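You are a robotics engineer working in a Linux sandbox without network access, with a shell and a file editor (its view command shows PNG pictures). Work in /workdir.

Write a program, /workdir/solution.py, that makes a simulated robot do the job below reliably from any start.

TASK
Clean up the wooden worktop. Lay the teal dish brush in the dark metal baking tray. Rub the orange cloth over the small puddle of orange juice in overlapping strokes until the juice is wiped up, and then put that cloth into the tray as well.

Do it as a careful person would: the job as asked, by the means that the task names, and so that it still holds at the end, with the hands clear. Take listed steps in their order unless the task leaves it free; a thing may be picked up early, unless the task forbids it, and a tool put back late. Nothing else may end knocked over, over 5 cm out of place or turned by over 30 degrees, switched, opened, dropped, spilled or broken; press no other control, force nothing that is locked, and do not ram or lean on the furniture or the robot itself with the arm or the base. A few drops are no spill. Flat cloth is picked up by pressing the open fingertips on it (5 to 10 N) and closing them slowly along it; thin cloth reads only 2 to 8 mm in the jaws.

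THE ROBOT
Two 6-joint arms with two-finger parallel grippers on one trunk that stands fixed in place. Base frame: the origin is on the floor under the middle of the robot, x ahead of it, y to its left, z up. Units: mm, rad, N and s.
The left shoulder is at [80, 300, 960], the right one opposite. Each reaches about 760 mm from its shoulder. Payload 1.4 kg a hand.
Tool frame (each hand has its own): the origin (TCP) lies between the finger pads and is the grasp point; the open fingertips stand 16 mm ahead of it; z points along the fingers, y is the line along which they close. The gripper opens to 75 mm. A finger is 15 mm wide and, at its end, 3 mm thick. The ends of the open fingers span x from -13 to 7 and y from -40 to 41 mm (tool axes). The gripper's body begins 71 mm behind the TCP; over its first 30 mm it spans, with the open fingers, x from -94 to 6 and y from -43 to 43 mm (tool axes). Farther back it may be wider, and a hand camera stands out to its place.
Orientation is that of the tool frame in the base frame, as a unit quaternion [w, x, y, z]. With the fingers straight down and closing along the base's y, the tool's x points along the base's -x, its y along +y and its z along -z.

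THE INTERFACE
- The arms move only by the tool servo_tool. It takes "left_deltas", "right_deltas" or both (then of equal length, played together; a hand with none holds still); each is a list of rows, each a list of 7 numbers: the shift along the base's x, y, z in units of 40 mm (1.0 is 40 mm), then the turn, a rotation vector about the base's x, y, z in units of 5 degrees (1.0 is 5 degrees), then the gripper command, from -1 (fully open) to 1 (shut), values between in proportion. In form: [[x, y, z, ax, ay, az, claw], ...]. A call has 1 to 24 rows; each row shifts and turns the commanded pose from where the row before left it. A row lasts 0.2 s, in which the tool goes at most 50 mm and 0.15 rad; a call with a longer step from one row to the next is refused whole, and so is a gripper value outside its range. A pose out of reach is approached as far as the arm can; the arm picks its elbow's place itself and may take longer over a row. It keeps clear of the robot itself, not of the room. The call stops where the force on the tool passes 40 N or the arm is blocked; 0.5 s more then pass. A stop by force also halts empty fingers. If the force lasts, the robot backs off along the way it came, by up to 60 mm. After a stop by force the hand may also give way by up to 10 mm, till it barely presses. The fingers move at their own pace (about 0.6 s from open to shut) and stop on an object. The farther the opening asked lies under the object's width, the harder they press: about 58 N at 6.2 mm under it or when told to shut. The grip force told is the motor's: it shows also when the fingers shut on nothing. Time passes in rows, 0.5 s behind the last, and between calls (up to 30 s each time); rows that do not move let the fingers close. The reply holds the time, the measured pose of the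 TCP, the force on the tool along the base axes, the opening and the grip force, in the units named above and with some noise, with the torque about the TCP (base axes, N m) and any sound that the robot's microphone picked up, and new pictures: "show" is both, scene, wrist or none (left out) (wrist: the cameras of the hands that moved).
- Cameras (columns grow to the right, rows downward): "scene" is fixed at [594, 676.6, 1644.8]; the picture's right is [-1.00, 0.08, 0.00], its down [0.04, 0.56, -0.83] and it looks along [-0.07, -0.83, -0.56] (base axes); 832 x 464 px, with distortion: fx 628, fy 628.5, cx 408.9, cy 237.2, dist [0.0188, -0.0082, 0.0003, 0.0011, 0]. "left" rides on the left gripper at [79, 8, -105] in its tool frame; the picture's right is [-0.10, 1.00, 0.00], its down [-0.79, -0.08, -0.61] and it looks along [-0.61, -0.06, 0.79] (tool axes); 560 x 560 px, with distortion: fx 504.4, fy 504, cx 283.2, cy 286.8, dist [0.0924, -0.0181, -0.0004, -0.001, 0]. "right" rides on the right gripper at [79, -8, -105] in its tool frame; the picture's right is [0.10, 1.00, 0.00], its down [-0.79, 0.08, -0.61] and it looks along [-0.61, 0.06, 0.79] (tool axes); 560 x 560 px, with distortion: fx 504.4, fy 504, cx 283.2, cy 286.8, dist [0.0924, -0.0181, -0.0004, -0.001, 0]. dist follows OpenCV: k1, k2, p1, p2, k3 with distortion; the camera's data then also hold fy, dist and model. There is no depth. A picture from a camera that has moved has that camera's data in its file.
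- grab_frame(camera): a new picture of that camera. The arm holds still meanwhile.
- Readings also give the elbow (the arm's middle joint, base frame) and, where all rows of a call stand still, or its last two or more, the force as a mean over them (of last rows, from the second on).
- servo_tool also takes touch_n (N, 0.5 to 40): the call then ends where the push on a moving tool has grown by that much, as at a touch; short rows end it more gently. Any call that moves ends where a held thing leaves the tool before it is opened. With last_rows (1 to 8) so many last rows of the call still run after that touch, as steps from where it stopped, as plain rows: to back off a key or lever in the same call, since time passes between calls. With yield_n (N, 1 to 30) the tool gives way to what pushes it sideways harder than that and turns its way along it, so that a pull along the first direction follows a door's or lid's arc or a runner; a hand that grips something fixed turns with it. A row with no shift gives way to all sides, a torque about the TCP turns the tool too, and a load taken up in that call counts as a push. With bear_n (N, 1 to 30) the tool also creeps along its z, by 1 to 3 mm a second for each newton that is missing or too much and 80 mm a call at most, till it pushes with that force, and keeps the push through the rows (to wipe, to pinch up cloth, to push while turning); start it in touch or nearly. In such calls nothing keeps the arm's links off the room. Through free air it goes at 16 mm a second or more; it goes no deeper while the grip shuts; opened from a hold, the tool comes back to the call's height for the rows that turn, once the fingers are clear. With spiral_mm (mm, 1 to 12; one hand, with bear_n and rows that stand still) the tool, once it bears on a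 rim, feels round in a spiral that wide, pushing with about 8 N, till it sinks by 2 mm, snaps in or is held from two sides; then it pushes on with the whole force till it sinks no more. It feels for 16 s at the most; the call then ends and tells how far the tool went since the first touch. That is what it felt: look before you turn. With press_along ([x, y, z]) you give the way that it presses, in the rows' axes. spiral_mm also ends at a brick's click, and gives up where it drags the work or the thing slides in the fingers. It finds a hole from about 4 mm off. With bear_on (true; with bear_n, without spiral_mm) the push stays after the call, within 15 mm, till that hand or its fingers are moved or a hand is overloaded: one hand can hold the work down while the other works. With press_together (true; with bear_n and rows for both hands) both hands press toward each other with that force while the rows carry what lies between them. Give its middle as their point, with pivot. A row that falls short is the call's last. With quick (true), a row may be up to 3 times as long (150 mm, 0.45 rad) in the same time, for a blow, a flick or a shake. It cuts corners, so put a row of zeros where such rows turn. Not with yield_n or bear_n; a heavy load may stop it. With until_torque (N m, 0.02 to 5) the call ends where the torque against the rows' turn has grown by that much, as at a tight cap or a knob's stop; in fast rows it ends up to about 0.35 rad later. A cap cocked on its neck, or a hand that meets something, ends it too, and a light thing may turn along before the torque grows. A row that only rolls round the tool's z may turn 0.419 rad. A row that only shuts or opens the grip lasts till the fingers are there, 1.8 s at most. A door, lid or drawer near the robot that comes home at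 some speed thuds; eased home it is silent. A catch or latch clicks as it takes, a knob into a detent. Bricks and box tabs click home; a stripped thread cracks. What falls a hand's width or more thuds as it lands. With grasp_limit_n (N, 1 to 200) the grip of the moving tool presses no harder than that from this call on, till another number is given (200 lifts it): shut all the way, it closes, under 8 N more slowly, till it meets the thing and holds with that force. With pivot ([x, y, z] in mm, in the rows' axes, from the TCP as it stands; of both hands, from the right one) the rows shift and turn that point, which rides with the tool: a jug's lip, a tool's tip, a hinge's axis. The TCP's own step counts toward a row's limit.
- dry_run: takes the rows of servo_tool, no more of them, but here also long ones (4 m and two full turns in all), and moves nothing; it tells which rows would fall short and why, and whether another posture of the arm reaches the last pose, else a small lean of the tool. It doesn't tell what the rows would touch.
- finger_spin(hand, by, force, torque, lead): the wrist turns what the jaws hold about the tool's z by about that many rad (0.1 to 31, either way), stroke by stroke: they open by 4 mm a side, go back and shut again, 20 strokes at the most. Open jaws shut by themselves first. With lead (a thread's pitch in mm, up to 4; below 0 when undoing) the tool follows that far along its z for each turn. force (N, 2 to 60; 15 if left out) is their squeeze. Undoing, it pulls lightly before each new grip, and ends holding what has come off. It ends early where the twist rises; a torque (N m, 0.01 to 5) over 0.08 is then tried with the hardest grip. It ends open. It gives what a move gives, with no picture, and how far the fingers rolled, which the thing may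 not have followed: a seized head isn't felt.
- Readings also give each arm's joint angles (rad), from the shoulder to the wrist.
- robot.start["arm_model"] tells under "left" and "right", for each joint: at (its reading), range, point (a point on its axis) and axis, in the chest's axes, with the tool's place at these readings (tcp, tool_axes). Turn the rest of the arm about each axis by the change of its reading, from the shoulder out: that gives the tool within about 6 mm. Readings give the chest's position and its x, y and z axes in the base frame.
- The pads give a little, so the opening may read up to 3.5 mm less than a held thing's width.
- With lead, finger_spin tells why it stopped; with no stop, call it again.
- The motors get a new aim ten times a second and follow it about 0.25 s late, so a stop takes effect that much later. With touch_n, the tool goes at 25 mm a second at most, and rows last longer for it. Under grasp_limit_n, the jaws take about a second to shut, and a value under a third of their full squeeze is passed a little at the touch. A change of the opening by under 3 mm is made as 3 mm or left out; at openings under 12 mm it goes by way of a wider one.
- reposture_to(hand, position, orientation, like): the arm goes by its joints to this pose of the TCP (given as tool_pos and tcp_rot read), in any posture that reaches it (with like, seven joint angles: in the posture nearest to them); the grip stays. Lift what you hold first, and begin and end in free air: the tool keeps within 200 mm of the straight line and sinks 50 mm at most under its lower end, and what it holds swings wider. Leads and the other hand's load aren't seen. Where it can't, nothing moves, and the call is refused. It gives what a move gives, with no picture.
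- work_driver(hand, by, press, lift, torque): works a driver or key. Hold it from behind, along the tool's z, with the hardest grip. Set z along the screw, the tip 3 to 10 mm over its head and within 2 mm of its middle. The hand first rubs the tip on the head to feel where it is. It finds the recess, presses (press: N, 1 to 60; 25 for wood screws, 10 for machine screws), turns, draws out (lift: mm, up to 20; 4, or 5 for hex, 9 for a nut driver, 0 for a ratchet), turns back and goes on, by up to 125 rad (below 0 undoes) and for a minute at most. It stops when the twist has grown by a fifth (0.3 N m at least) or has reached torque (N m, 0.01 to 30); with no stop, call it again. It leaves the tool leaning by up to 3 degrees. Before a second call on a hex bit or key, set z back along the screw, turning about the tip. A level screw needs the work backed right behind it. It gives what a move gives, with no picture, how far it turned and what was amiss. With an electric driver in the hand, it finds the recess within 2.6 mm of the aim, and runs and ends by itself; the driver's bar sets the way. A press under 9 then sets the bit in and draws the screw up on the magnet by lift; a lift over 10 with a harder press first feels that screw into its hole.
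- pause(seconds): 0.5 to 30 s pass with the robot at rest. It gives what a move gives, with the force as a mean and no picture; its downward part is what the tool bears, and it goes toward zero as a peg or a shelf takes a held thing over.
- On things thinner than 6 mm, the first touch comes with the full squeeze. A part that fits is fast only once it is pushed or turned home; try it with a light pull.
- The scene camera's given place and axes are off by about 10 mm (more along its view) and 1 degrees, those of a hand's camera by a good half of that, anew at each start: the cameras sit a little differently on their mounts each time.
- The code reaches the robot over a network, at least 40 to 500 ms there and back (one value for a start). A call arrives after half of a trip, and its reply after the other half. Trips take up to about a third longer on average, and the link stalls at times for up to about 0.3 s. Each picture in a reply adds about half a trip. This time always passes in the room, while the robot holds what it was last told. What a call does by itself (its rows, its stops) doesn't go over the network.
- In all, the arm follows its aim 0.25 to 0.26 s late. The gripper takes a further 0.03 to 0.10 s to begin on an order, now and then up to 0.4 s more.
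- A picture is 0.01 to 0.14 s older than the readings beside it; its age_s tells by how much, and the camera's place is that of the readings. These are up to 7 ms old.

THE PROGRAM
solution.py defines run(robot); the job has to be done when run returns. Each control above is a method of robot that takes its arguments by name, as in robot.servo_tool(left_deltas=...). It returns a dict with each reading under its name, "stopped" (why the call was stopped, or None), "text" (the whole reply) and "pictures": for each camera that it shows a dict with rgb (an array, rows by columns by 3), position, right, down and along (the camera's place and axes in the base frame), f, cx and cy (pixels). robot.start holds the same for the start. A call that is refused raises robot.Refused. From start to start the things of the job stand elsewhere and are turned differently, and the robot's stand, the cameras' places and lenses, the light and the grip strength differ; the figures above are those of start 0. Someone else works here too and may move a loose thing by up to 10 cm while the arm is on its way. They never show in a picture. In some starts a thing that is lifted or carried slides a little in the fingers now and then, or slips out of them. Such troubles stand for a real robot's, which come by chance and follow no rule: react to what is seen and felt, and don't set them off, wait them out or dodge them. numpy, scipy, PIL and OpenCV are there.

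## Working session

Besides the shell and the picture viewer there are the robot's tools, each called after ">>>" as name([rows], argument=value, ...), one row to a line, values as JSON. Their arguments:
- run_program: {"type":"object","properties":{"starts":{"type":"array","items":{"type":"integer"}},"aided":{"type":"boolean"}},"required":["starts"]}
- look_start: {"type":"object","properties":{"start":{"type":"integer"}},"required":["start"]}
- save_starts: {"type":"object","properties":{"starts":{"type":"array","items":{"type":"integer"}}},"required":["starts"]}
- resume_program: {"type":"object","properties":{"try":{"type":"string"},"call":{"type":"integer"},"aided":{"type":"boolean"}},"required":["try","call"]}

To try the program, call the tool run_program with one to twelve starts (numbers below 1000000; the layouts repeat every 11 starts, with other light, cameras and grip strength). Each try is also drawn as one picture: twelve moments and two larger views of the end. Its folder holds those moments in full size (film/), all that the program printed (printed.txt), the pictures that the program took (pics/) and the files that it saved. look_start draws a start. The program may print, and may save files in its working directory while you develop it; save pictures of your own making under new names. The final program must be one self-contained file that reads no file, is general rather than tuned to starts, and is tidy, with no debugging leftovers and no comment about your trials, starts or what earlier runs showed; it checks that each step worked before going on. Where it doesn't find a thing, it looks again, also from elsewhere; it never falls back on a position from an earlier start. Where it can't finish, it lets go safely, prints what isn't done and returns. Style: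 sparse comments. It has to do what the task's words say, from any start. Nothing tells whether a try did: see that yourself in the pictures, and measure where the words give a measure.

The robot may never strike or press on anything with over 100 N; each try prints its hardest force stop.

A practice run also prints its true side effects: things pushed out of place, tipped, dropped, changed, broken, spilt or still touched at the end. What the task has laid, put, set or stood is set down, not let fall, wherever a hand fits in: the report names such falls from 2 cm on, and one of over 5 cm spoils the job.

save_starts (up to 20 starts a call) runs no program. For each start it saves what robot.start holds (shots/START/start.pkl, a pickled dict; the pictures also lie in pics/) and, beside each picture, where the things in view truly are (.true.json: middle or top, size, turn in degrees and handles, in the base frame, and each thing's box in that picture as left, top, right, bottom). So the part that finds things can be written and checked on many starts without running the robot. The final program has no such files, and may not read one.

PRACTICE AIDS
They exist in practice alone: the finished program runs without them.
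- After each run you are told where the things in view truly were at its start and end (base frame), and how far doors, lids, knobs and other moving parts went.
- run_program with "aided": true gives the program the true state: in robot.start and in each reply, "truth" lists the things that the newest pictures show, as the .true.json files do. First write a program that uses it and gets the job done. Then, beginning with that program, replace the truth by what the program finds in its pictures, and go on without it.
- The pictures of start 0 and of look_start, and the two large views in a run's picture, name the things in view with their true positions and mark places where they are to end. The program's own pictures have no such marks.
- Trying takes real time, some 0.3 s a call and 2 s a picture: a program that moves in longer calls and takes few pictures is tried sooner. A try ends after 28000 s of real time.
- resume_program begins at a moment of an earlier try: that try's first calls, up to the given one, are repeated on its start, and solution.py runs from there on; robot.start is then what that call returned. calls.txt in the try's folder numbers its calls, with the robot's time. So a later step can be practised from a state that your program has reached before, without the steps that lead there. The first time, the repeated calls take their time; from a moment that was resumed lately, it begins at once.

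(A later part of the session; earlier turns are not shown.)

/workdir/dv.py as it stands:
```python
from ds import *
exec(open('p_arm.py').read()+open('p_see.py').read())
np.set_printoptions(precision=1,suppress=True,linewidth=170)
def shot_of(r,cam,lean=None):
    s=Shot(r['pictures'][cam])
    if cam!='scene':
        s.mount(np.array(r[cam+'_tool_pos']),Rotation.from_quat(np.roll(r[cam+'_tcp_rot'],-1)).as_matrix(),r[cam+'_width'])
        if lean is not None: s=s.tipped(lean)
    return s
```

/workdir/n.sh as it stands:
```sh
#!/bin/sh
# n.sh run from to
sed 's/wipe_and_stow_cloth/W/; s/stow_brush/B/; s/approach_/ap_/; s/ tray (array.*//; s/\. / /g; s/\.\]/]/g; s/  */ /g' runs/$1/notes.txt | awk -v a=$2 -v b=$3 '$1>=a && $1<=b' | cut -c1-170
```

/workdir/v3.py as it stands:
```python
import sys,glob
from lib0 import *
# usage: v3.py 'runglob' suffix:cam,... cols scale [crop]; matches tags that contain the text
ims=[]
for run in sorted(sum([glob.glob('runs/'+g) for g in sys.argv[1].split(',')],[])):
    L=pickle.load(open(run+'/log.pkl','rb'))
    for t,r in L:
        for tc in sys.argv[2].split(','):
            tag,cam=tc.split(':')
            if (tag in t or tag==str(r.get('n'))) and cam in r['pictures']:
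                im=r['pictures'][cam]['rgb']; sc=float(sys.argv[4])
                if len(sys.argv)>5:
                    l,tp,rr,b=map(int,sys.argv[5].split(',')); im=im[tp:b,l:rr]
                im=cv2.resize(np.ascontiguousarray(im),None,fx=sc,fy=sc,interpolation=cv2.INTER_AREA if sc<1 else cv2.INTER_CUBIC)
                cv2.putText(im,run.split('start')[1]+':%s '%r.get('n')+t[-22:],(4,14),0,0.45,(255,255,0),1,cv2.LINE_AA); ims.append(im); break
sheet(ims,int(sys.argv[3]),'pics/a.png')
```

>>> run_program(starts=[22,24,25,26,27,28,29,30,31,32,33,34])

```text
start 22: the program ran to its end; ended at 181 s after 116 calls; force stops 0; side effects: none; picture: runs/014_start22/film.png
truly, at the start (base frame, mm): dish brush middle [598.0, -449.0, 930.0], turned 4.0 degrees; baking tray middle [685.0, -262.0, 930.0], turned -180.0 degrees; orange face cloth middle [628.0, 22.0, 923.0], its own corners [[727.0, -82.0, 923.0], [733.0, 116.0, 923.0], [534.0, 122.0, 923.0], [528.0, -75.0, 923.0]], 100% lying open; blue flannel middle [628.0, -648.0, 923.0], its own corners [[759.0, -765.0, 924.0], [747.0, -526.0, 923.0], [505.0, -536.0, 923.0], [517.0, -775.0, 925.0]], 100% lying open
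truly, at the end (base frame, mm): dish brush middle [689.0, -318.0, 934.0], turned -1.0 degrees; baking tray middle [685.0, -262.0, 930.0], turned 180.0 degrees; orange face cloth middle [687.0, -255.0, 940.0], its own corners [[695.0, -307.0, 927.0], [757.0, -193.0, 936.0], [670.0, -288.0, 927.0], [584.0, -264.0, 926.0]], 38% lying open; blue flannel middle [628.0, -648.0, 923.0], its own corners [[759.0, -765.0, 924.0], [747.0, -526.0, 923.0], [505.0, -536.0, 923.0], [517.0, -775.0, 925.0]], 100% lying open
truly, parts that move: lantern crank turns from 0 (shut) to 360 (open) degrees: -0 at the start, -0 to -0 on the way, -0 at the end; right laundry cupboard door turns from 0 (shut) to 100 (open) degrees: 0 at the start, 0 to 0 on the way, 0 at the end; bottom counters drawer slides from 0 (shut) to 95 (open) mm: 0 at the start, 0 to 0 on the way, 0 at the end; middle counters drawer slides from 0 (shut) to 95 (open) mm: 0 at the start, 0 to 0 on the way, 0 at the end; bottom pads drawer slides from 0 (shut) to 95 (open) mm: 0 at the start, 0 to 0 on the way, 0 at the end; top counters drawer slides from 0 (shut) to 95 (open) mm: 0 at the start, 0 to 0 on the way, 0 at the end; second blue peg jaw turns from 0 (shut) to 15 (open) degrees: -0 at the start, -0 to -0 on the way, -0 at the end; middle pads drawer slides from 0 (shut) to 95 (open) mm: 0 at the start, 0 to 0 on the way, 0 at the end
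stow_brush: stopped in row 4 (right hand): the held thing left the tool; the commanded pose is now the measured one
Done.

start 24: the program ran to its end; ended at 154 s after 92 calls; force stops 0; side effects: none; picture: runs/014_start24/film.png
truly, at the start (base frame, mm): dish brush middle [614.0, -416.0, 930.0], turned 170.0 degrees; baking tray middle [685.0, -262.0, 930.0], turned -180.0 degrees; orange face cloth middle [628.0, 22.0, 923.0], its own corners [[727.0, -82.0, 923.0], [733.0, 116.0, 923.0], [534.0, 122.0, 923.0], [528.0, -75.0, 923.0]], 100% lying open; blue flannel middle [628.0, -648.0, 923.0], its own corners [[759.0, -765.0, 924.0], [747.0, -526.0, 923.0], [505.0, -536.0, 923.0], [517.0, -775.0, 925.0]], 100% lying open
truly, at the end (base frame, mm): dish brush middle [705.0, -307.0, 934.0], turned -180.0 degrees; baking tray middle [685.0, -262.0, 930.0], turned 180.0 degrees; orange face cloth middle [692.0, -226.0, 939.0], its own corners [[727.0, -269.0, 927.0], [724.0, -223.0, 933.0], [657.0, -271.0, 927.0], [601.0, -282.0, 927.0]], 43% lying open; blue flannel middle [628.0, -648.0, 923.0], its own corners [[759.0, -765.0, 924.0], [747.0, -526.0, 923.0], [505.0, -536.0, 923.0], [517.0, -775.0, 925.0]], 100% lying open
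truly, parts that move: lantern crank turns from 0 (shut) to 360 (open) degrees: -0 at the start, -0 to -0 on the way, -0 at the end; bottom counters drawer slides from 0 (shut) to 95 (open) mm: 0 at the start, 0 to 0 on the way, 0 at the end; middle counters drawer slides from 0 (shut) to 95 (open) mm: 0 at the start, 0 to 0 on the way, 0 at the end; bottom pads drawer slides from 0 (shut) to 95 (open) mm: 0 at the start, 0 to 0 on the way, 0 at the end; top counters drawer slides from 0 (shut) to 95 (open) mm: 0 at the start, 0 to 0 on the way, 0 at the end; middle pads drawer slides from 0 (shut) to 95 (open) mm: 0 at the start, 0 to 0 on the way, 0 at the end; top pads drawer slides from 0 (shut) to 95 (open) mm: 0 at the start, 0 to 0 on the way, 0 at the end; bottom nuts drawer slides from 0 (shut) to 95 (open) mm: 0 at the start, 0 to 0 on the way, 0 at the end
Done.

start 25: the program ran to its end; ended at 246 s after 125 calls; force stops 0; side effects: none; picture: runs/014_start25/film.png
truly, at the start (base frame, mm): dish brush middle [546.0, -343.0, 930.0], turned 159.0 degrees; baking tray middle [635.0, -162.0, 930.0], turned -180.0 degrees; orange face cloth middle [578.0, 122.0, 923.0], its own corners [[677.0, 18.0, 923.0], [683.0, 216.0, 923.0], [484.0, 222.0, 923.0], [478.0, 25.0, 923.0]], 100% lying open; blue flannel middle [578.0, -548.0, 923.0], its own corners [[709.0, -665.0, 924.0], [697.0, -426.0, 923.0], [455.0, -436.0, 923.0], [467.0, -675.0, 925.0]], 100% lying open; right laundry cupboard door middle [459.0, -449.0, 511.0], turned to 0.0 degrees (shut 0.0, open 100.0)
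truly, at the end (base frame, mm): dish brush middle [638.0, -219.0, 934.0], turned -176.0 degrees; baking tray middle [635.0, -162.0, 930.0], turned -180.0 degrees; orange face cloth middle [606.0, -163.0, 940.0], its own corners [[686.0, -182.0, 927.0], [688.0, -88.0, 931.0], [595.0, -123.0, 927.0], [578.0, -196.0, 926.0]], 36% lying open; blue flannel middle [578.0, -548.0, 923.0], its own corners [[709.0, -665.0, 924.0], [697.0, -426.0, 923.0], [455.0, -436.0, 923.0], [467.0, -675.0, 925.0]], 100% lying open
truly, parts that move: right laundry cupboard door turns from 0 (shut) to 100 (open) degrees: 0 at the start, 0 to 0 on the way, 0 at the end; bottom counters drawer slides from 0 (shut) to 95 (open) mm: 0 at the start, 0 to 0 on the way, 0 at the end; second yellow peg jaw turns from 0 (shut) to 15 (open) degrees: -0 at the start, -0 to -0 on the way, -0 at the end; middle counters drawer slides from 0 (shut) to 95 (open) mm: 0 at the start, 0 to 0 on the way, 0 at the end; second green peg jaw turns from 0 (shut) to 15 (open) degrees: -0 at the start, -0 to -0 on the way, -0 at the end; top counters drawer slides from 0 (shut) to 95 (open) mm: 0 at the start, 0 to 0 on the way, 0 at the end; top pads drawer slides from 0 (shut) to 95 (open) mm: 0 at the start, 0 to 0 on the way, 0 at the end; middle pads drawer slides from 0 (shut) to 95 (open) mm: 0 at the start, 0 to 0 on the way, 0 at the end
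wipe_and_stow_cloth: the cloth is not within the rim
Done.

start 26: the program ran to its end; ended at 153 s after 87 calls; force stops 0; side effects: none; picture: runs/014_start26/film.png
truly, at the start (base frame, mm): dish brush middle [590.0, -400.0, 930.0], turned 25.0 degrees; baking tray middle [635.0, -212.0, 930.0], turned -180.0 degrees; orange face cloth middle [578.0, 72.0, 923.0], its own corners [[677.0, -32.0, 923.0], [683.0, 166.0, 923.0], [484.0, 172.0, 923.0], [478.0, -25.0, 923.0]], 100% lying open; blue flannel middle [578.0, -598.0, 923.0], its own corners [[709.0, -715.0, 924.0], [697.0, -476.0, 923.0], [455.0, -486.0, 923.0], [467.0, -725.0, 925.0]], 100% lying open
truly, at the end (base frame, mm): dish brush middle [648.0, -259.0, 934.0], turned 0.0 degrees; baking tray middle [635.0, -212.0, 930.0], turned -180.0 degrees; orange face cloth middle [650.0, -196.0, 939.0], its own corners [[654.0, -243.0, 927.0], [736.0, -136.0, 931.0], [613.0, -211.0, 927.0], [544.0, -229.0, 927.0]], 45% lying open; blue flannel middle [578.0, -598.0, 923.0], its own corners [[709.0, -715.0, 924.0], [697.0, -476.0, 923.0], [455.0, -486.0, 923.0], [467.0, -725.0, 925.0]], 100% lying open
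truly, parts that move: lantern crank turns from 0 (shut) to 360 (open) degrees: -0 at the start, -0 to -0 on the way, -0 at the end; right laundry cupboard door turns from 0 (shut) to 100 (open) degrees: 0 at the start, 0 to 0 on the way, 0 at the end; bottom counters drawer slides from 0 (shut) to 95 (open) mm: 0 at the start, 0 to 0 on the way, 0 at the end; middle counters drawer slides from 0 (shut) to 95 (open) mm: 0 at the start, 0 to 0 on the way, 0 at the end; second green peg jaw turns from 0 (shut) to 15 (open) degrees: -0 at the start, -0 to -0 on the way, -0 at the end; bottom pads drawer slides from 0 (shut) to 95 (open) mm: 0 at the start, 0 to 0 on the way, 0 at the end; second blue peg jaw turns from 0 (shut) to 15 (open) degrees: -0 at the start, -0 to -0 on the way, -0 at the end; top counters drawer slides from 0 (shut) to 95 (open) mm: 0 at the start, 0 to 0 on the way, 0 at the end
Done.

start 27: the program ran to its end; ended at 194 s after 97 calls; force stops 0; side effects: none; picture: runs/014_start27/film.png
truly, at the start (base frame, mm): dish brush middle [548.0, -376.0, 930.0], turned -170.0 degrees; baking tray middle [635.0, -212.0, 930.0], turned -180.0 degrees; orange face cloth middle [578.0, 72.0, 923.0], its own corners [[677.0, -32.0, 923.0], [683.0, 166.0, 923.0], [484.0, 172.0, 923.0], [478.0, -25.0, 923.0]], 100% lying open; blue flannel middle [578.0, -598.0, 923.0], its own corners [[709.0, -715.0, 924.0], [697.0, -476.0, 923.0], [455.0, -486.0, 923.0], [467.0, -725.0, 925.0]], 100% lying open; right laundry cupboard door middle [459.0, -499.0, 511.0], turned to 0.0 degrees (shut 0.0, open 100.0)
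truly, at the end (base frame, mm): dish brush middle [626.0, -264.0, 934.0], turned -180.0 degrees; baking tray middle [635.0, -212.0, 930.0], turned 180.0 degrees; orange face cloth middle [634.0, -198.0, 936.0], its own corners [[698.0, -207.0, 927.0], [742.0, -167.0, 933.0], [674.0, -166.0, 927.0], [518.0, -238.0, 932.0]], 52% lying open; blue flannel middle [578.0, -598.0, 923.0], its own corners [[709.0, -715.0, 924.0], [697.0, -476.0, 923.0], [455.0, -486.0, 923.0], [467.0, -725.0, 925.0]], 100% lying open
truly, parts that move: right laundry cupboard door turns from 0 (shut) to 100 (open) degrees: 0 at the start, 0 to 0 on the way, 0 at the end; lantern crank turns from 0 (shut) to 360 (open) degrees: -0 at the start, -0 to -0 on the way, -0 at the end; lantern button slides from 0 (shut) to 2 (open) mm: -0 at the start, -0 to -0 on the way, -0 at the end; bottom counters drawer slides from 0 (shut) to 95 (open) mm: 0 at the start, 0 to 0 on the way, 0 at the end; middle counters drawer slides from 0 (shut) to 95 (open) mm: 0 at the start, 0 to 0 on the way, 0 at the end; second green peg jaw turns from 0 (shut) to 15 (open) degrees: -0 at the start, -0 to -0 on the way, -0 at the end; bottom pads drawer slides from 0 (shut) to 95 (open) mm: 0 at the start, 0 to 0 on the way, 0 at the end; second blue peg jaw turns from 0 (shut) to 15 (open) degrees: -0 at the start, -0 to -0 on the way, -0 at the end
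Done.

start 28: the program ran to its end; ended at 138 s after 87 calls; force stops 0; side effects: none; picture: runs/014_start28/film.png
truly, at the start (base frame, mm): dish brush middle [593.0, -343.0, 930.0], turned 164.0 degrees; baking tray middle [635.0, -162.0, 930.0], turned -180.0 degrees; orange face cloth middle [578.0, 122.0, 923.0], its own corners [[677.0, 18.0, 923.0], [683.0, 216.0, 923.0], [484.0, 222.0, 923.0], [478.0, 25.0, 923.0]], 100% lying open; blue flannel middle [578.0, -548.0, 923.0], its own corners [[709.0, -665.0, 924.0], [697.0, -426.0, 923.0], [455.0, -436.0, 923.0], [467.0, -675.0, 925.0]], 100% lying open; right laundry cupboard door middle [459.0, -449.0, 511.0], turned to 0.0 degrees (shut 0.0, open 100.0)
truly, at the end (base frame, mm): dish brush middle [630.0, -208.0, 934.0], turned 179.0 degrees; baking tray middle [635.0, -162.0, 930.0], turned 180.0 degrees; orange face cloth middle [651.0, -151.0, 937.0], its own corners [[707.0, -133.0, 928.0], [735.0, -150.0, 927.0], [631.0, -68.0, 927.0], [527.0, -175.0, 928.0]], 52% lying open; blue flannel middle [578.0, -548.0, 923.0], its own corners [[709.0, -665.0, 924.0], [697.0, -426.0, 923.0], [455.0, -436.0, 923.0], [467.0, -675.0, 925.0]], 100% lying open
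truly, parts that move: right laundry cupboard door turns from 0 (shut) to 100 (open) degrees: 0 at the start, 0 to 0 on the way, 0 at the end; lantern crank turns from 0 (shut) to 360 (open) degrees: -0 at the start, -0 to -0 on the way, -0 at the end; bottom counters drawer slides from 0 (shut) to 95 (open) mm: 0 at the start, 0 to 0 on the way, 0 at the end; middle counters drawer slides from 0 (shut) to 95 (open) mm: 0 at the start, 0 to 0 on the way, 0 at the end; second green peg jaw turns from 0 (shut) to 15 (open) degrees: -0 at the start, -0 to -0 on the way, -0 at the end; bottom pads drawer slides from 0 (shut) to 95 (open) mm: 0 at the start, 0 to 0 on the way, 0 at the end; second blue peg jaw turns from 0 (shut) to 15 (open) degrees: -0 at the start, -0 to -0 on the way, -0 at the end; middle pads drawer slides from 0 (shut) to 95 (open) mm: 0 at the start, 0 to 0 on the way, 0 at the end
Done.

start 29: the program ran to its end; ended at 205 s after 93 calls; force stops 0; side effects: none; picture: runs/014_start29/film.png
truly, at the start (base frame, mm): dish brush middle [560.0, -368.0, 930.0], turned -180.0 degrees; baking tray middle [635.0, -162.0, 930.0], turned -180.0 degrees; orange face cloth middle [578.0, 122.0, 923.0], its own corners [[677.0, 18.0, 923.0], [683.0, 216.0, 923.0], [484.0, 222.0, 923.0], [478.0, 25.0, 923.0]], 100% lying open; blue flannel middle [578.0, -548.0, 923.0], its own corners [[709.0, -665.0, 924.0], [697.0, -426.0, 923.0], [455.0, -436.0, 923.0], [467.0, -675.0, 925.0]], 100% lying open; green rechargeable cell middle [630.0, -800.0, 944.0], turned 90.0 degrees; right laundry cupboard door middle [459.0, -449.0, 511.0], turned to 0.0 degrees (shut 0.0, open 100.0)
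truly, at the end (base frame, mm): dish brush middle [625.0, -223.0, 934.0], turned 179.0 degrees; baking tray middle [635.0, -162.0, 930.0], turned 180.0 degrees; orange face cloth middle [630.0, -156.0, 937.0], its own corners [[660.0, -204.0, 927.0], [748.0, -142.0, 937.0], [662.0, -139.0, 927.0], [514.0, -195.0, 928.0]], 55% lying open; blue flannel middle [578.0, -548.0, 923.0], its own corners [[709.0, -665.0, 924.0], [697.0, -426.0, 923.0], [455.0, -436.0, 923.0], [467.0, -675.0, 925.0]], 100% lying open
truly, parts that move: right laundry cupboard door turns from 0 (shut) to 100 (open) degrees: 0 at the start, 0 to 0 on the way, 0 at the end; lantern crank turns from 0 (shut) to 360 (open) degrees: -0 at the start, -0 to -0 on the way, -0 at the end; red peg jaw turns from 0 (shut) to 15 (open) degrees: -0 at the start, -0 to -0 on the way, -0 at the end; bottom counters drawer slides from 0 (shut) to 95 (open) mm: 0 at the start, 0 to 0 on the way, 0 at the end; second yellow peg jaw turns from 0 (shut) to 15 (open) degrees: -0 at the start, -0 to -0 on the way, -0 at the end; middle counters drawer slides from 0 (shut) to 95 (open) mm: 0 at the start, 0 to 0 on the way, 0 at the end; second green peg jaw turns from 0 (shut) to 15 (open) degrees: -0 at the start, -0 to -0 on the way, -0 at the end; bottom pads drawer slides from 0 (shut) to 95 (open) mm: 0 at the start, 0 to 0 on the way, 0 at the end
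Done.

start 30: the program ran to its end; ended at 172 s after 97 calls; force stops 0; side effects: none; picture: runs/014_start30/film.png
truly, at the start (base frame, mm): dish brush middle [589.0, -465.0, 930.0], turned 3.0 degrees; baking tray middle [685.0, -262.0, 930.0], turned -180.0 degrees; orange face cloth middle [628.0, 22.0, 923.0], its own corners [[727.0, -82.0, 923.0], [733.0, 116.0, 923.0], [534.0, 122.0, 923.0], [528.0, -75.0, 923.0]], 100% lying open; blue flannel middle [628.0, -648.0, 923.0], its own corners [[759.0, -765.0, 924.0], [747.0, -526.0, 923.0], [505.0, -536.0, 923.0], [517.0, -775.0, 925.0]], 100% lying open
truly, at the end (base frame, mm): dish brush middle [707.0, -325.0, 934.0], turned 1.0 degrees; baking tray middle [685.0, -262.0, 930.0], turned -180.0 degrees; orange face cloth middle [697.0, -243.0, 939.0], its own corners [[722.0, -303.0, 927.0], [746.0, -218.0, 928.0], [705.0, -243.0, 927.0], [593.0, -296.0, 927.0]], 40% lying open; blue flannel middle [628.0, -648.0, 923.0], its own corners [[759.0, -765.0, 924.0], [747.0, -526.0, 923.0], [505.0, -536.0, 923.0], [517.0, -775.0, 925.0]], 100% lying open
truly, parts that move: lantern crank turns from 0 (shut) to 360 (open) degrees: -0 at the start, -0 to -0 on the way, -0 at the end; right laundry cupboard door turns from 0 (shut) to 100 (open) degrees: 0 at the start, 0 to 0 on the way, 0 at the end; bottom counters drawer slides from 0 (shut) to 95 (open) mm: 0 at the start, 0 to 0 on the way, 0 at the end; middle counters drawer slides from 0 (shut) to 95 (open) mm: 0 at the start, 0 to 0 on the way, 0 at the end; bottom pads drawer slides from 0 (shut) to 95 (open) mm: 0 at the start, 0 to 0 on the way, 0 at the end; top counters drawer slides from 0 (shut) to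 95 (open) mm: 0 at the start, 0 to 0 on the way, 0 at the end; middle pads drawer slides from 0 (shut) to 95 (open) mm: 0 at the start, 0 to 0 on the way, 0 at the end; top pads drawer slides from 0 (shut) to 95 (open) mm: 0 at the start, 0 to 0 on the way, 0 at the end
Done.

start 31: the program ran to its end; ended at 154 s after 97 calls; force stops 0; side effects: none; picture: runs/014_start31/film.png
truly, at the start (base frame, mm): dish brush middle [565.0, -399.0, 929.0], turned 2.0 degrees; baking tray middle [685.0, -212.0, 930.0], turned -180.0 degrees; orange face cloth middle [628.0, 72.0, 923.0], its own corners [[727.0, -32.0, 923.0], [733.0, 166.0, 923.0], [534.0, 172.0, 923.0], [528.0, -25.0, 923.0]], 100% lying open; blue flannel middle [628.0, -598.0, 923.0], its own corners [[759.0, -715.0, 924.0], [747.0, -476.0, 923.0], [505.0, -486.0, 923.0], [517.0, -725.0, 925.0]], 100% lying open
truly, at the end (base frame, mm): dish brush middle [691.0, -270.0, 934.0], turned 0.0 degrees; baking tray middle [685.0, -212.0, 930.0], turned 180.0 degrees; orange face cloth middle [691.0, -190.0, 940.0], its own corners [[710.0, -268.0, 927.0], [728.0, -172.0, 931.0], [684.0, -220.0, 927.0], [579.0, -230.0, 927.0]], 44% lying open; blue flannel middle [628.0, -598.0, 923.0], its own corners [[759.0, -715.0, 924.0], [747.0, -476.0, 923.0], [505.0, -486.0, 923.0], [517.0, -725.0, 925.0]], 100% lying open
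truly, parts that move: lantern crank turns from 0 (shut) to 360 (open) degrees: -0 at the start, -0 to -0 on the way, -0 at the end; right laundry cupboard door turns from 0 (shut) to 100 (open) degrees: 0 at the start, 0 to 0 on the way, 0 at the end; bottom counters drawer slides from 0 (shut) to 95 (open) mm: 0 at the start, 0 to 0 on the way, 0 at the end; middle counters drawer slides from 0 (shut) to 95 (open) mm: 0 at the start, 0 to 0 on the way, 0 at the end; second green peg jaw turns from 0 (shut) to 15 (open) degrees: -0 at the start, -0 to -0 on the way, -0 at the end; bottom pads drawer slides from 0 (shut) to 95 (open) mm: 0 at the start, 0 to 0 on the way, 0 at the end; second blue peg jaw turns from 0 (shut) to 15 (open) degrees: -0 at the start, -0 to -0 on the way, -0 at the end; top counters drawer slides from 0 (shut) to 95 (open) mm: 0 at the start, 0 to 0 on the way, 0 at the end
Done.

start 32: the program ran to its end; ended at 240 s after 147 calls; force stops 0; side effects: none; picture: runs/014_start32/film.png
truly, at the start (base frame, mm): dish brush middle [560.0, -333.0, 930.0], turned -162.0 degrees; baking tray middle [635.0, -162.0, 930.0], turned -180.0 degrees; orange face cloth middle [578.0, 122.0, 923.0], its own corners [[677.0, 18.0, 923.0], [683.0, 216.0, 923.0], [484.0, 222.0, 923.0], [478.0, 25.0, 923.0]], 100% lying open; blue flannel middle [578.0, -548.0, 923.0], its own corners [[709.0, -665.0, 924.0], [697.0, -426.0, 923.0], [455.0, -436.0, 923.0], [467.0, -675.0, 925.0]], 100% lying open; right laundry cupboard door middle [459.0, -449.0, 511.0], turned to 0.0 degrees (shut 0.0, open 100.0)
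truly, at the end (base frame, mm): dish brush middle [558.0, -207.0, 947.0], turned 180.0 degrees; baking tray middle [635.0, -162.0, 930.0], turned 180.0 degrees; orange face cloth middle [635.0, -137.0, 939.0], its own corners [[665.0, -143.0, 927.0], [686.0, -73.0, 932.0], [614.0, -166.0, 927.0], [522.0, -153.0, 927.0]], 43% lying open; blue flannel middle [554.0, -527.0, 926.0], its own corners [[679.0, -629.0, 924.0], [640.0, -394.0, 923.0], [485.0, -479.0, 932.0], [439.0, -630.0, 925.0]], 75% lying open
truly, parts that move: right laundry cupboard door turns from 0 (shut) to 100 (open) degrees: 0 at the start, 0 to 0 on the way, 0 at the end; lantern crank turns from 0 (shut) to 360 (open) degrees: -0 at the start, -0 to -0 on the way, -0 at the end; bottom counters drawer slides from 0 (shut) to 95 (open) mm: 0 at the start, 0 to 0 on the way, 0 at the end; second yellow peg jaw turns from 0 (shut) to 15 (open) degrees: -0 at the start, -0 to -0 on the way, -0 at the end; middle counters drawer slides from 0 (shut) to 95 (open) mm: 0 at the start, 0 to 0 on the way, 0 at the end; second green peg jaw turns from 0 (shut) to 15 (open) degrees: -0 at the start, -0 to -0 on the way, -0 at the end; bottom pads drawer slides from 0 (shut) to 95 (open) mm: 0 at the start, 0 to 0 on the way, 0 at the end; second blue peg jaw turns from 0 (shut) to 15 (open) degrees: -0 at the start, -0 to -0 on the way, -0 at the end
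stow_brush: the handle was missed
stow_brush: the handle was missed
Done.

start 33: the program ran to its end; ended at 332 s after 246 calls; force stops 0; side effects: none; picture: runs/014_start33/film.png
truly, at the start (base frame, mm): dish brush middle [598.0, -449.0, 930.0], turned 4.0 degrees; baking tray middle [685.0, -262.0, 930.0], turned -180.0 degrees; orange face cloth middle [628.0, 22.0, 923.0], its own corners [[727.0, -82.0, 923.0], [733.0, 116.0, 923.0], [534.0, 122.0, 923.0], [528.0, -75.0, 923.0]], 100% lying open; blue flannel middle [628.0, -648.0, 923.0], its own corners [[759.0, -765.0, 924.0], [747.0, -526.0, 923.0], [505.0, -536.0, 923.0], [517.0, -775.0, 925.0]], 100% lying open
truly, at the end (base frame, mm): dish brush middle [618.0, -311.0, 940.0], turned -1.0 degrees; baking tray middle [686.0, -262.0, 930.0], turned 180.0 degrees; orange face cloth middle [691.0, -231.0, 939.0], its own corners [[731.0, -297.0, 927.0], [748.0, -214.0, 929.0], [753.0, -261.0, 928.0], [588.0, -301.0, 934.0]], 40% lying open; blue flannel middle [628.0, -648.0, 923.0], its own corners [[759.0, -765.0, 924.0], [747.0, -526.0, 923.0], [505.0, -536.0, 923.0], [517.0, -775.0, 925.0]], 100% lying open
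truly, parts that move: lantern crank turns from 0 (shut) to 360 (open) degrees: -0 at the start, -0 to -0 on the way, -0 at the end; lantern button slides from 0 (shut) to 2 (open) mm: -0 at the start, -0 to -0 on the way, -0 at the end; right laundry cupboard door turns from 0 (shut) to 100 (open) degrees: 0 at the start, 0 to 0 on the way, 0 at the end; bottom counters drawer slides from 0 (shut) to 95 (open) mm: 0 at the start, 0 to 0 on the way, 0 at the end; middle counters drawer slides from 0 (shut) to 95 (open) mm: 0 at the start, 0 to 0 on the way, 0 at the end; bottom pads drawer slides from 0 (shut) to 95 (open) mm: 0 at the start, 0 to 0 on the way, 0 at the end; top counters drawer slides from 0 (shut) to 95 (open) mm: 0 at the start, 0 to 0 on the way, 0 at the end; middle pads drawer slides from 0 (shut) to 95 (open) mm: 0 at the start, 0 to 0 on the way, 0 at the end
stow_brush: the brush is not within the rim
stow_brush: the brush is not within the rim
stow_brush: the brush is not within the rim
stow_brush: the brush is not within the rim
stow_brush: the handle was missed
Done.

start 34: the program ran to its end; ended at 154 s after 95 calls; force stops 0; side effects: none; picture: runs/014_start34/film.png
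truly, at the start (base frame, mm): dish brush middle [613.0, -376.0, 930.0], turned -14.0 degrees; baking tray middle [635.0, -212.0, 930.0], turned -180.0 degrees; orange face cloth middle [578.0, 72.0, 923.0], its own corners [[677.0, -32.0, 923.0], [683.0, 166.0, 923.0], [484.0, 172.0, 923.0], [478.0, -25.0, 923.0]], 100% lying open; blue flannel middle [578.0, -598.0, 923.0], its own corners [[709.0, -715.0, 924.0], [697.0, -476.0, 923.0], [455.0, -486.0, 923.0], [467.0, -725.0, 925.0]], 100% lying open; right laundry cupboard door middle [459.0, -499.0, 511.0], turned to 0.0 degrees (shut 0.0, open 100.0)
truly, at the end (base frame, mm): dish brush middle [643.0, -269.0, 934.0], turned 0.0 degrees; baking tray middle [635.0, -212.0, 930.0], turned 180.0 degrees; orange face cloth middle [639.0, -207.0, 940.0], its own corners [[650.0, -275.0, 927.0], [691.0, -136.0, 934.0], [644.0, -250.0, 927.0], [528.0, -222.0, 928.0]], 40% lying open; blue flannel middle [578.0, -598.0, 923.0], its own corners [[709.0, -715.0, 924.0], [697.0, -476.0, 923.0], [455.0, -486.0, 923.0], [467.0, -725.0, 925.0]], 100% lying open
truly, parts that move: right laundry cupboard door turns from 0 (shut) to 100 (open) degrees: 0 at the start, 0 to 0 on the way, 0 at the end; lantern crank turns from 0 (shut) to 360 (open) degrees: -0 at the start, -0 to -0 on the way, -0 at the end; lantern button slides from 0 (shut) to 2 (open) mm: -0 at the start, -0 to -0 on the way, -0 at the end; bottom counters drawer slides from 0 (shut) to 95 (open) mm: 0 at the start, 0 to 0 on the way, 0 at the end; second yellow peg jaw turns from 0 (shut) to 15 (open) degrees: -0 at the start, -0 to -0 on the way, -0 at the end; middle counters drawer slides from 0 (shut) to 95 (open) mm: 0 at the start, 0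 to 0 on the way, 0 at the end; bottom pads drawer slides from 0 (shut) to 95 (open) mm: 0 at the start, 0 to 0 on the way, 0 at the end; second green peg jaw turns from 0 (shut) to 15 (open) degrees: -0 at the start, -0 to -0 on the way, -0 at the end
Done.
```

```bash
cd /workdir && python3 st.py '014_*' | sed 's/\. / /g; s/\.\]/]/g; s/  */ /g'; ./n.sh 014_start32 6 92 | grep -v 'touch_down\|let_go' | cut -c1-90; python3 v3.py '014_start32' stow_brush:right,stow_brush:scene 6 0.45 0,0,700,464
```

```text
014_start22 G 65,-6 z942; G 57,-7 z944; R z947; P [-69 -60] z941 w4.5; L z952; tray[-5 -5] br [ 1 -58] len260 ends [-39 -37] rubs 1
014_start24 G 66,9 z949; R z954; P [-71 -52] z933 w5.6; L z939; tray[ 5 12] br [ 18 -46] len259 ends [-56 -20] rubs 1
014_start25 G 89,-1 z944; R z951; P [-52 -39] z947 w7.3; L z960; P [ 53 -256] z951 w4.5; L z959; tray[8 6] br [ 3 -52] len250 ends [-41 -35] rubs 2
014_start26 G 76,0 z938; R z941; P [-62 -57] z937 w6.0; L z949; tray[8 7] br [ 10 -47] len257 ends [-48 -28] rubs 1
014_start27 G 96,-9 z949; R z952; P [-47 -41] z952 w6.6; L z958; tray[4 4] br [ -9 -53] len253 ends [-29 -47] rubs 2
014_start28 G 94,0 z948; R z949; P [-55 -38] z950 w5.6; L z959; tray[6 7] br [ -3 -46] len251 ends [-35 -41] rubs 1
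014_start29 G 84,-4 z947; R z952; P [-54 -39] z955 w5.5; L z961; tray[ 0 -6] br [ -8 -62] len253 ends [-30 -45] rubs 2
014_start30 G 61,3 z933; R z935; P [-61 -61] z934 w6.7; L z941; tray[ 8 -9] br [ 17 -64] len262 ends [-42 -21] rubs 1
014_start31 G 63,-1 z941; R z946; P [-64 -61] z940 w5.9; L z950; tray[-4 -7] br [ 3 -59] len258 ends [-41 -35] rubs 1
014_start32 G 74,7 z938; G 25,-13 z937; G 81,-69 z943; R z953; P [-70 -51] z940 w5.8; L z948; tray[-5 10] br [ -4 -46] len164 ends [-34 -42] rubs 1
014_start33 G 71,-2 z943; R z959; G 190,123 z949; R z958; G 161,132 z948; R z965; G 155,133 z944; R z943; G 261,124 z957; G 197,129 z944; R z944; P [-51 -52] z940 w4.3; L z950; tray[ 6 -2] br [131 -63] len136 ends [-47 93]; tray[ 6 -2] br [ 53 -54] len159 ends [-50 15]; tray[ 8 -2] br [150 -58] len92 ends [-61 111]; tray[ 8 -2] br [-24 -54] len202 ends [-14 -55] rubs 1
014_start34 G 69,-5 z937; R z942; P [-59 -56] z940 w4.2; L z950; tray[ 3 -2] br [ 6 -59] len257 ends [-44 -32] rubs 1
6 9.7 r locate_tray/view [ 430.6 -187.9 1078.9] lag [ 3 -3 -4] tilt 20 F [9 2 6] w 75.0 0.
7 9.7 PIC right locate_tray/view tray None lean [0 0] pud None None
8 9.7 PIC scene B/ap_brush/search
9 13.6 r B/ap_brush/swing_to [ 465 -378.9 1016.8] lag [ 2 0 -3] tilt 27 F [ 5 -2 4] w 75.0
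10 13.6 PIC right B/ap_brush
11 15.4 r B/ap_brush/swing_to [ 438.9 -368.5 1017.1] lag [ 1 -2 -2] tilt 27 F [-0 1 -1] w 
12 15.4 PIC right B/ap_brush
13 17.2 r B [ 480.4 -348.9 1001.8] lag [-5 0 -0] tilt 28 F [-7 1 -4] w 56.0 0.1 
14 18.6 r B/settle [ 512.4 -338.5 976.4] lag [-4 -0 1] tilt 28 F [-5 0 -0] w 56.0 0.0 
15 19.6 r B/settle [ 515.6 -337.7 975.2] lag [-3 0 1] tilt 28 F [-8 0 -4] w 56.0 0.1 
16 19.6 PIC right B
26 30.6 r B [ 512 -339.5 937.7] lag [-5 -0 -2] tilt 27 F [ 3 -1 2] w 56.0 0.1 
27 32.6 r B/grip [ 514.4 -339.9 938.5] lag [-2 -1 -1] tilt 28 F [2 0 2] w 29.4 59.3 
34 44.1 PIC scene B/ap_brush/search
35 47.7 r B/ap_brush/swing_to [ 433 -438.3 1020.9] lag [-5 1 1] tilt 27 F [-8 6 -5] w 74.7
36 47.7 PIC right B/ap_brush
37 49.6 r B/ap_brush/swing_to [ 412.3 -427.7 1018 ] lag [-3 -1 -1] tilt 27 F [ 8 -4 4] w 7
38 49.6 PIC right B/ap_brush
39 51.4 r B [ 447.2 -392.5 1001.3] lag [-7 2 -1] tilt 28 F [-6 2 -3] w 55.7 0.1 
40 52.8 r B/settle [ 476.6 -373 981.6] lag [-3 1 7] tilt 28 F [-0 -0 1] w 55.7 0.1 
41 53.9 r B/settle [ 477.6 -372.9 977.2] lag [-3 1 6] tilt 28 F [ 0 -1 1] w 55.7 0.1 
42 53.9 PIC right B
54 66.5 r B [ 473.3 -374.6 937.7] lag [-6 -0 -2] tilt 27 F [-2 0 -0] w 55.7 0.0 
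55 68.3 r B/grip [ 474.7 -374.9 937.8] lag [-5 -1 -2] tilt 27 F [-1 0 0] w 30.1 58.4 
62 80.0 PIC scene B/ap_brush/search
63 84.7 r B/ap_brush/swing_to [ 494.9 -527.5 1006.1] lag [-2 -0 2] tilt 45 F [-1 1 0] w 74
64 84.7 PIC right B/ap_brush
65 86.9 r B/ap_brush/swing_to [ 504.4 -475.4 1007.5] lag [ 1 -2 -5] tilt 38 F [10 -7 5] w 
66 86.9 PIC right B/ap_brush
67 88.9 r B [ 521.6 -444.4 1003.2] lag [-1 -1 7] tilt 38 F [ 1 -1 3] w 55.5 0.0 
68 90.5 r B/settle [ 542.5 -409 979.8] lag [-1 -0 5] tilt 37 F [-5 1 -1] w 55.5 0.0 
69 91.5 r B/settle [ 543.8 -409.1 976.1] lag [-1 -1 4] tilt 37 F [ 4 -3 4] w 55.5 0.1 
70 91.5 PIC right B
79 101.5 r B [ 544.5 -411.7 942.8] lag [-1 -2 -1] tilt 36 F [ 7 -4 3] w 55.5 0.1 
80 103.1 r B/grip [ 545.2 -410.6 943 ] lag [-1 -1 -1] tilt 36 F [-1 0 -0] w 18.9 58.9 
81 104.8 r B/settle [ 544.9 -410.9 972.2] lag [ -1 -1 -10] tilt 37 F [ 2 -0 -1] w 18.9 59.
82 105.9 r B/settle [ 545.8 -411 981.2] lag [-0 -2 -8] tilt 37 F [12 -5 4] w 18.9 59.3 
83 109.5 r B/settle [ 591.5 -205.8 984.8] lag [-1 -1 2] tilt 36 F [-9 -3 -4] w 18.8 58.9 
89 116.7 r B [ 590.6 -205.7 953.4] lag [-2 -1 3] tilt 36 F [8 2 3] w 15.1 58.9 
90 118.7 r B/release/grip [ 590.6 -206.1 953.2] lag [-2 -2 3] tilt 36 F [-1 -1 -1] w 38.1 
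91 120.9 r B/release [ 555.9 -207.4 1025.6] lag [ 4 -1 -5] tilt 36 F [10 1 3] w 38.1 0.0 
92 122.9 r B/release/grip [ 556.1 -208.2 1025 ] lag [ 4 -1 -6] tilt 36 F [ 1 0 -0] w 75.0 
```

View /workdir/pics/a.png

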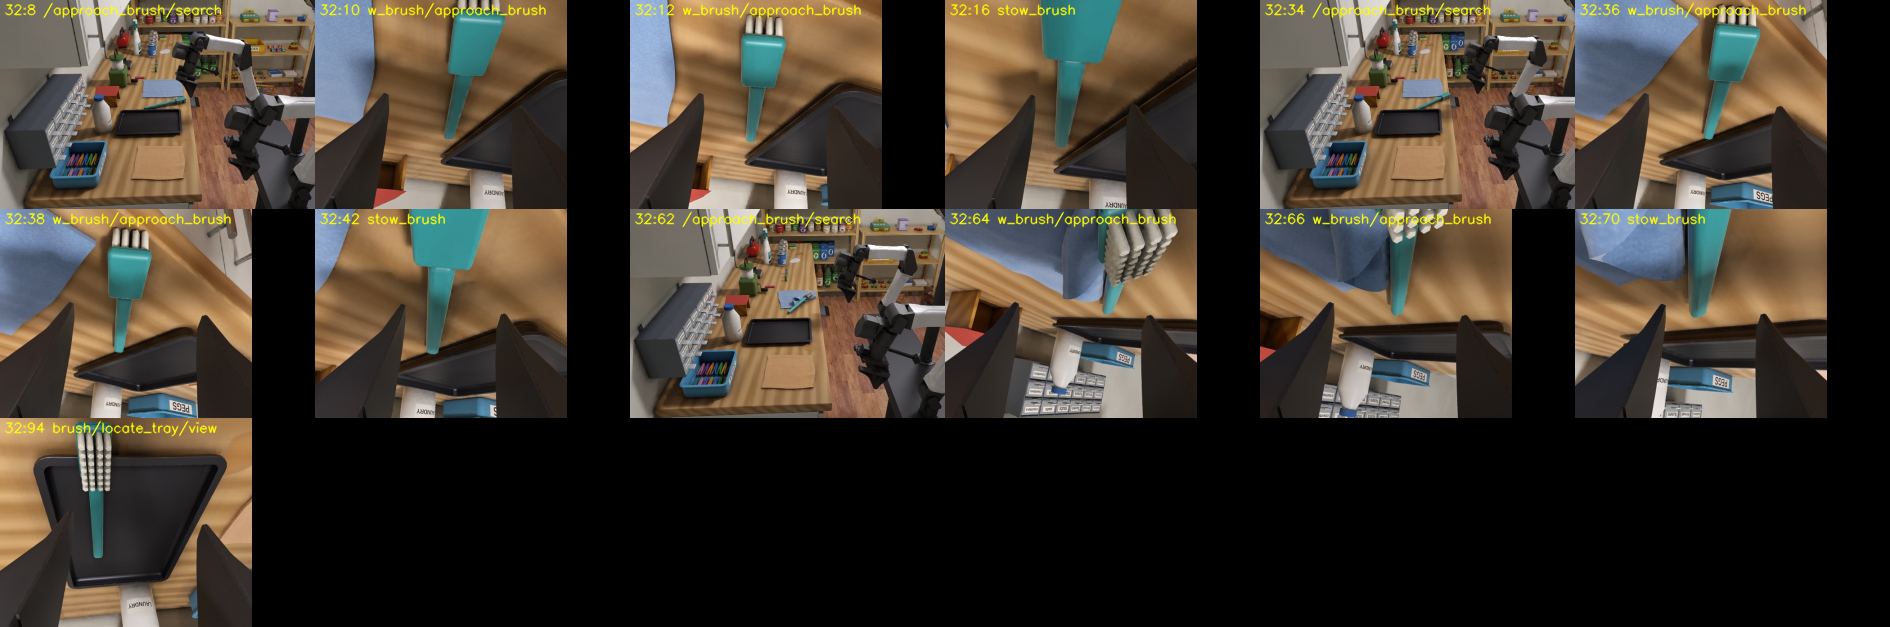

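```bash
cd /workdir && ./n.sh 014_start33 9 200 | grep  'B/grip\|release/grip\| B \[\|stopped' | cut -c1-90 | head -40; ./n.sh 014_start33 21 31 | cut -c1-90; python3 v3.py '014_start33' stow_brush:right 9 0.36
```

```text
13 15.8 r B [ 505.3 -460.2 995.4] lag [-5 0 0] tilt 38 F [-6 2 -2] w 56.1 0.1 
24 25.3 r B [ 546.7 -453.6 941.6] lag [-6 1 -1] tilt 37 F [-4 1 -1] w 56.1 0.0 
25 26.9 r B/grip [ 550 -454.6 943.3] lag [-3 -0 1] tilt 38 F [-4 1 1] w 15.2 58.0 
33 37.0 r B [ 651.1 -319.9 959.9] lag [ 4 -2 1] tilt 39 F [13 -1 4] w 15.2 58.1 
34 39.4 r B/release/grip [ 651 -321 959.5] lag [ 4 -3 1] tilt 39 F [ 0 1 -0] w 38.0 0.0 
36 42.6 r B/release/grip [ 613 -321.1 1027.4] lag [ 2 1 -8] tilt 39 F [ 4 -0 1] w 74.9 0.1
39 45.7 r let_go/release/grip [ 481 -273.7 1078.1] lag [ 3 -2 -1] tilt 23 F [5 0 3] w 74.9
46 56.1 r B [ 613.2 -320.1 998.2] lag [-2 3 5] tilt 41 F [-11 0 -4] w 45.9 0.0 
56 65.5 r B [ 658.1 -320.3 947.1] lag [-2 2 2] tilt 41 F [-2 -0 -1] w 45.9 0.1 
57 66.9 r B/grip [ 659.3 -320.6 949.2] lag [-1 2 4] tilt 41 F [-1 -0 1] w 15.2 58.2 
66 76.5 r B [ 622.5 -313.6 959.5] lag [-5 1 2] tilt 40 F [ 7 -0 2] w 15.2 57.4 
67 78.3 r B/release/grip [ 622.7 -313.8 958.5] lag [-4 1 1] tilt 40 F [ 0 -1 -1] w 38.0 0.
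69 81.9 r B/release/grip [ 583.6 -312.1 1032 ] lag [ 3 2 -1] tilt 41 F [0 0 1] w 74.9 0.0 
72 85.4 r let_go/release/grip [ 479.4 -267.8 1075.9] lag [ 2 2 -3] tilt 23 F [3 0 2] w 74.
79 96.2 r B [ 590.9 -311.7 1007.8] lag [-1 5 10] tilt 35 F [-12 0 -5] w 56.1 0.1 
91 107.0 r B [ 629.6 -314.6 948.7] lag [-1 3 4] tilt 34 F [ 5 -0 1] w 56.1 0.0 
92 108.5 r B/grip [ 630.4 -314.3 948.7] lag [-0 3 4] tilt 34 F [6 1 2] w 15.2 57.8 
102 118.0 r B [ 621.4 -312.3 961.1] lag [-6 3 2] tilt 33 F [-4 1 -1] w 15.2 57.8 
103 119.5 r B/release/grip [ 626 -312.3 965.6] lag [-2 3 6] tilt 34 F [7 0 4] w 38.0 0.0 
105 122.8 r B/release/grip [ 591.4 -309.7 1039.1] lag [ 2 4 -5] tilt 36 F [ 4 -1 0] w 74.9
108 125.8 r let_go/release/grip [ 481.4 -265.2 1080.7] lag [4 4 1] tilt 23 F [6 0 3] w 74.
115 136.8 r B [ 580.9 -312.4 1000.4] lag [-3 1 5] tilt 39 F [-10 0 -4] w 56.1 0.0 
125 145.6 r B [ 624.2 -313.9 944 ] lag [-3 1 -1] tilt 38 F [7 1 1] w 56.1 0.0 
126 147.2 r B/grip [ 623.7 -313.7 944.5] lag [-4 1 -0] tilt 38 F [ 1 -0 -0] w 15.2 57.9 
137 158.5 r B [ 645.5 -315.4 943.1] lag [-1 -0 1] tilt 39 F [-10 1 -2] w 15.2 58.4 
138 160.5 r B/release/grip [ 645.7 -314.9 943.5] lag [-1 0 1] tilt 39 F [ 2 -0 1] w 38.0 0
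140 164.7 r B/release/grip [ 608.1 -313.2 1014.9] lag [ 2 3 -5] tilt 39 F [ 0 -1 -0] w 74.
143 168.2 r let_go/release/grip [ 477.4 -269.8 1073.8] lag [ 0 -0 -6] tilt 23 F [ 0 -1 -1]
156 183.4 r B [ 682.6 -315 991.2] lag [-1 3 1] tilt 49 F [-11 0 -4] w 56.1 0.0 
164 191.5 r B [ 729.2 -314.9 955.4] lag [-2 0 4] tilt 56 F [-17 1 -3] w 56.1 0.0 
165 192.9 r B/grip [ 730.2 -315.2 957.3] lag [-1 -0 6] tilt 56 F [-6 -0 0] w 31.4 57.6 
168 196.6 r let_go/release/grip [ 726.6 -315.1 955.2] lag [15 -0 40] tilt 55 F [-9 -0 1] w
169 199.1 r let_go/release [ 692.7 -313.7 1006.5] lag [ 15 1 -17] tilt 53 F [-9 1 -3] w 29
177 206.7 r B [ 620.5 -311.1 991 ] lag [ 2 3 -1] tilt 43 F [-11 1 -4] w 56.4 0.1 
184 213.8 r B [ 664.6 -314.6 942.8] lag [-0 2 -2] tilt 42 F [-12 1 -2] w 56.4 0.0 
185 215.4 r B/grip [ 666.1 -314.7 944.1] lag [ 1 2 -1] tilt 42 F [6 0 4] w 14.9 57.6 
194 225.7 r B [ 633.8 -314.2 944.4] lag [5 1 2] tilt 43 F [10 -0 5] w 14.9 58.2 
195 227.5 r B/release/grip [ 633.8 -313.1 944.6] lag [5 2 2] tilt 43 F [-0 0 1] w 38.0 0.0
197 231.1 r B/release/grip [ 596.9 -312.7 1008.5] lag [ 7 1 -9] tilt 42 F [-0 -1 -0] w 74.
21 22.7 r B/touch_down [ 544 -452.9 940.7] lag [-0 -1 7] tilt 36 F [ 2 -2 3] w 56.1 0.1 
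22 23.4 r B/touch_down [ 544.1 -453.1 939.9] lag [-0 -1 12] tilt 36 F [ 5 -3 8] w 55.8 0.0
23 24.5 r B/touch_down [ 543.7 -453.5 939.3] lag [ 6 -3 21] tilt 36 F [-4 1 5] w 55.8 0.1 
24 25.3 r B [ 546.7 -453.6 941.6] lag [-6 1 -1] tilt 37 F [-4 1 -1] w 56.1 0.0 
25 26.9 r B/grip [ 550 -454.6 943.3] lag [-3 -0 1] tilt 38 F [-4 1 1] w 15.2 58.0 
26 28.2 r B/settle [ 548.6 -454.2 978.5] lag [-4 -0 -3] tilt 37 F [-5 2 -3] w 15.2 58.5 
27 29.0 r B/settle [ 551.1 -454.8 982 ] lag [-4 -1 -1] tilt 38 F [-7 2 -3] w 15.2 57.8 
28 31.9 r B/settle [ 644.2 -319.8 980.4] lag [-3 -1 -1] tilt 40 F [ 8 -0 4] w 15.2 58.3 
29 33.1 r B/touch_down [ 637.3 -320.3 966.2] lag [-2 -2 1] tilt 37 F [-12 0 -4] w 15.2 58.
30 34.1 r B/touch_down [ 643.5 -319.5 963 ] lag [ 4 -1 12] tilt 37 F [-12 1 -3] w 15.2 58.
31 34.9 r B/touch_down [ 646.8 -319.9 961.6] lag [ 8 -2 14] tilt 38 F [ 4 -1 4] w 15.2 57.
```

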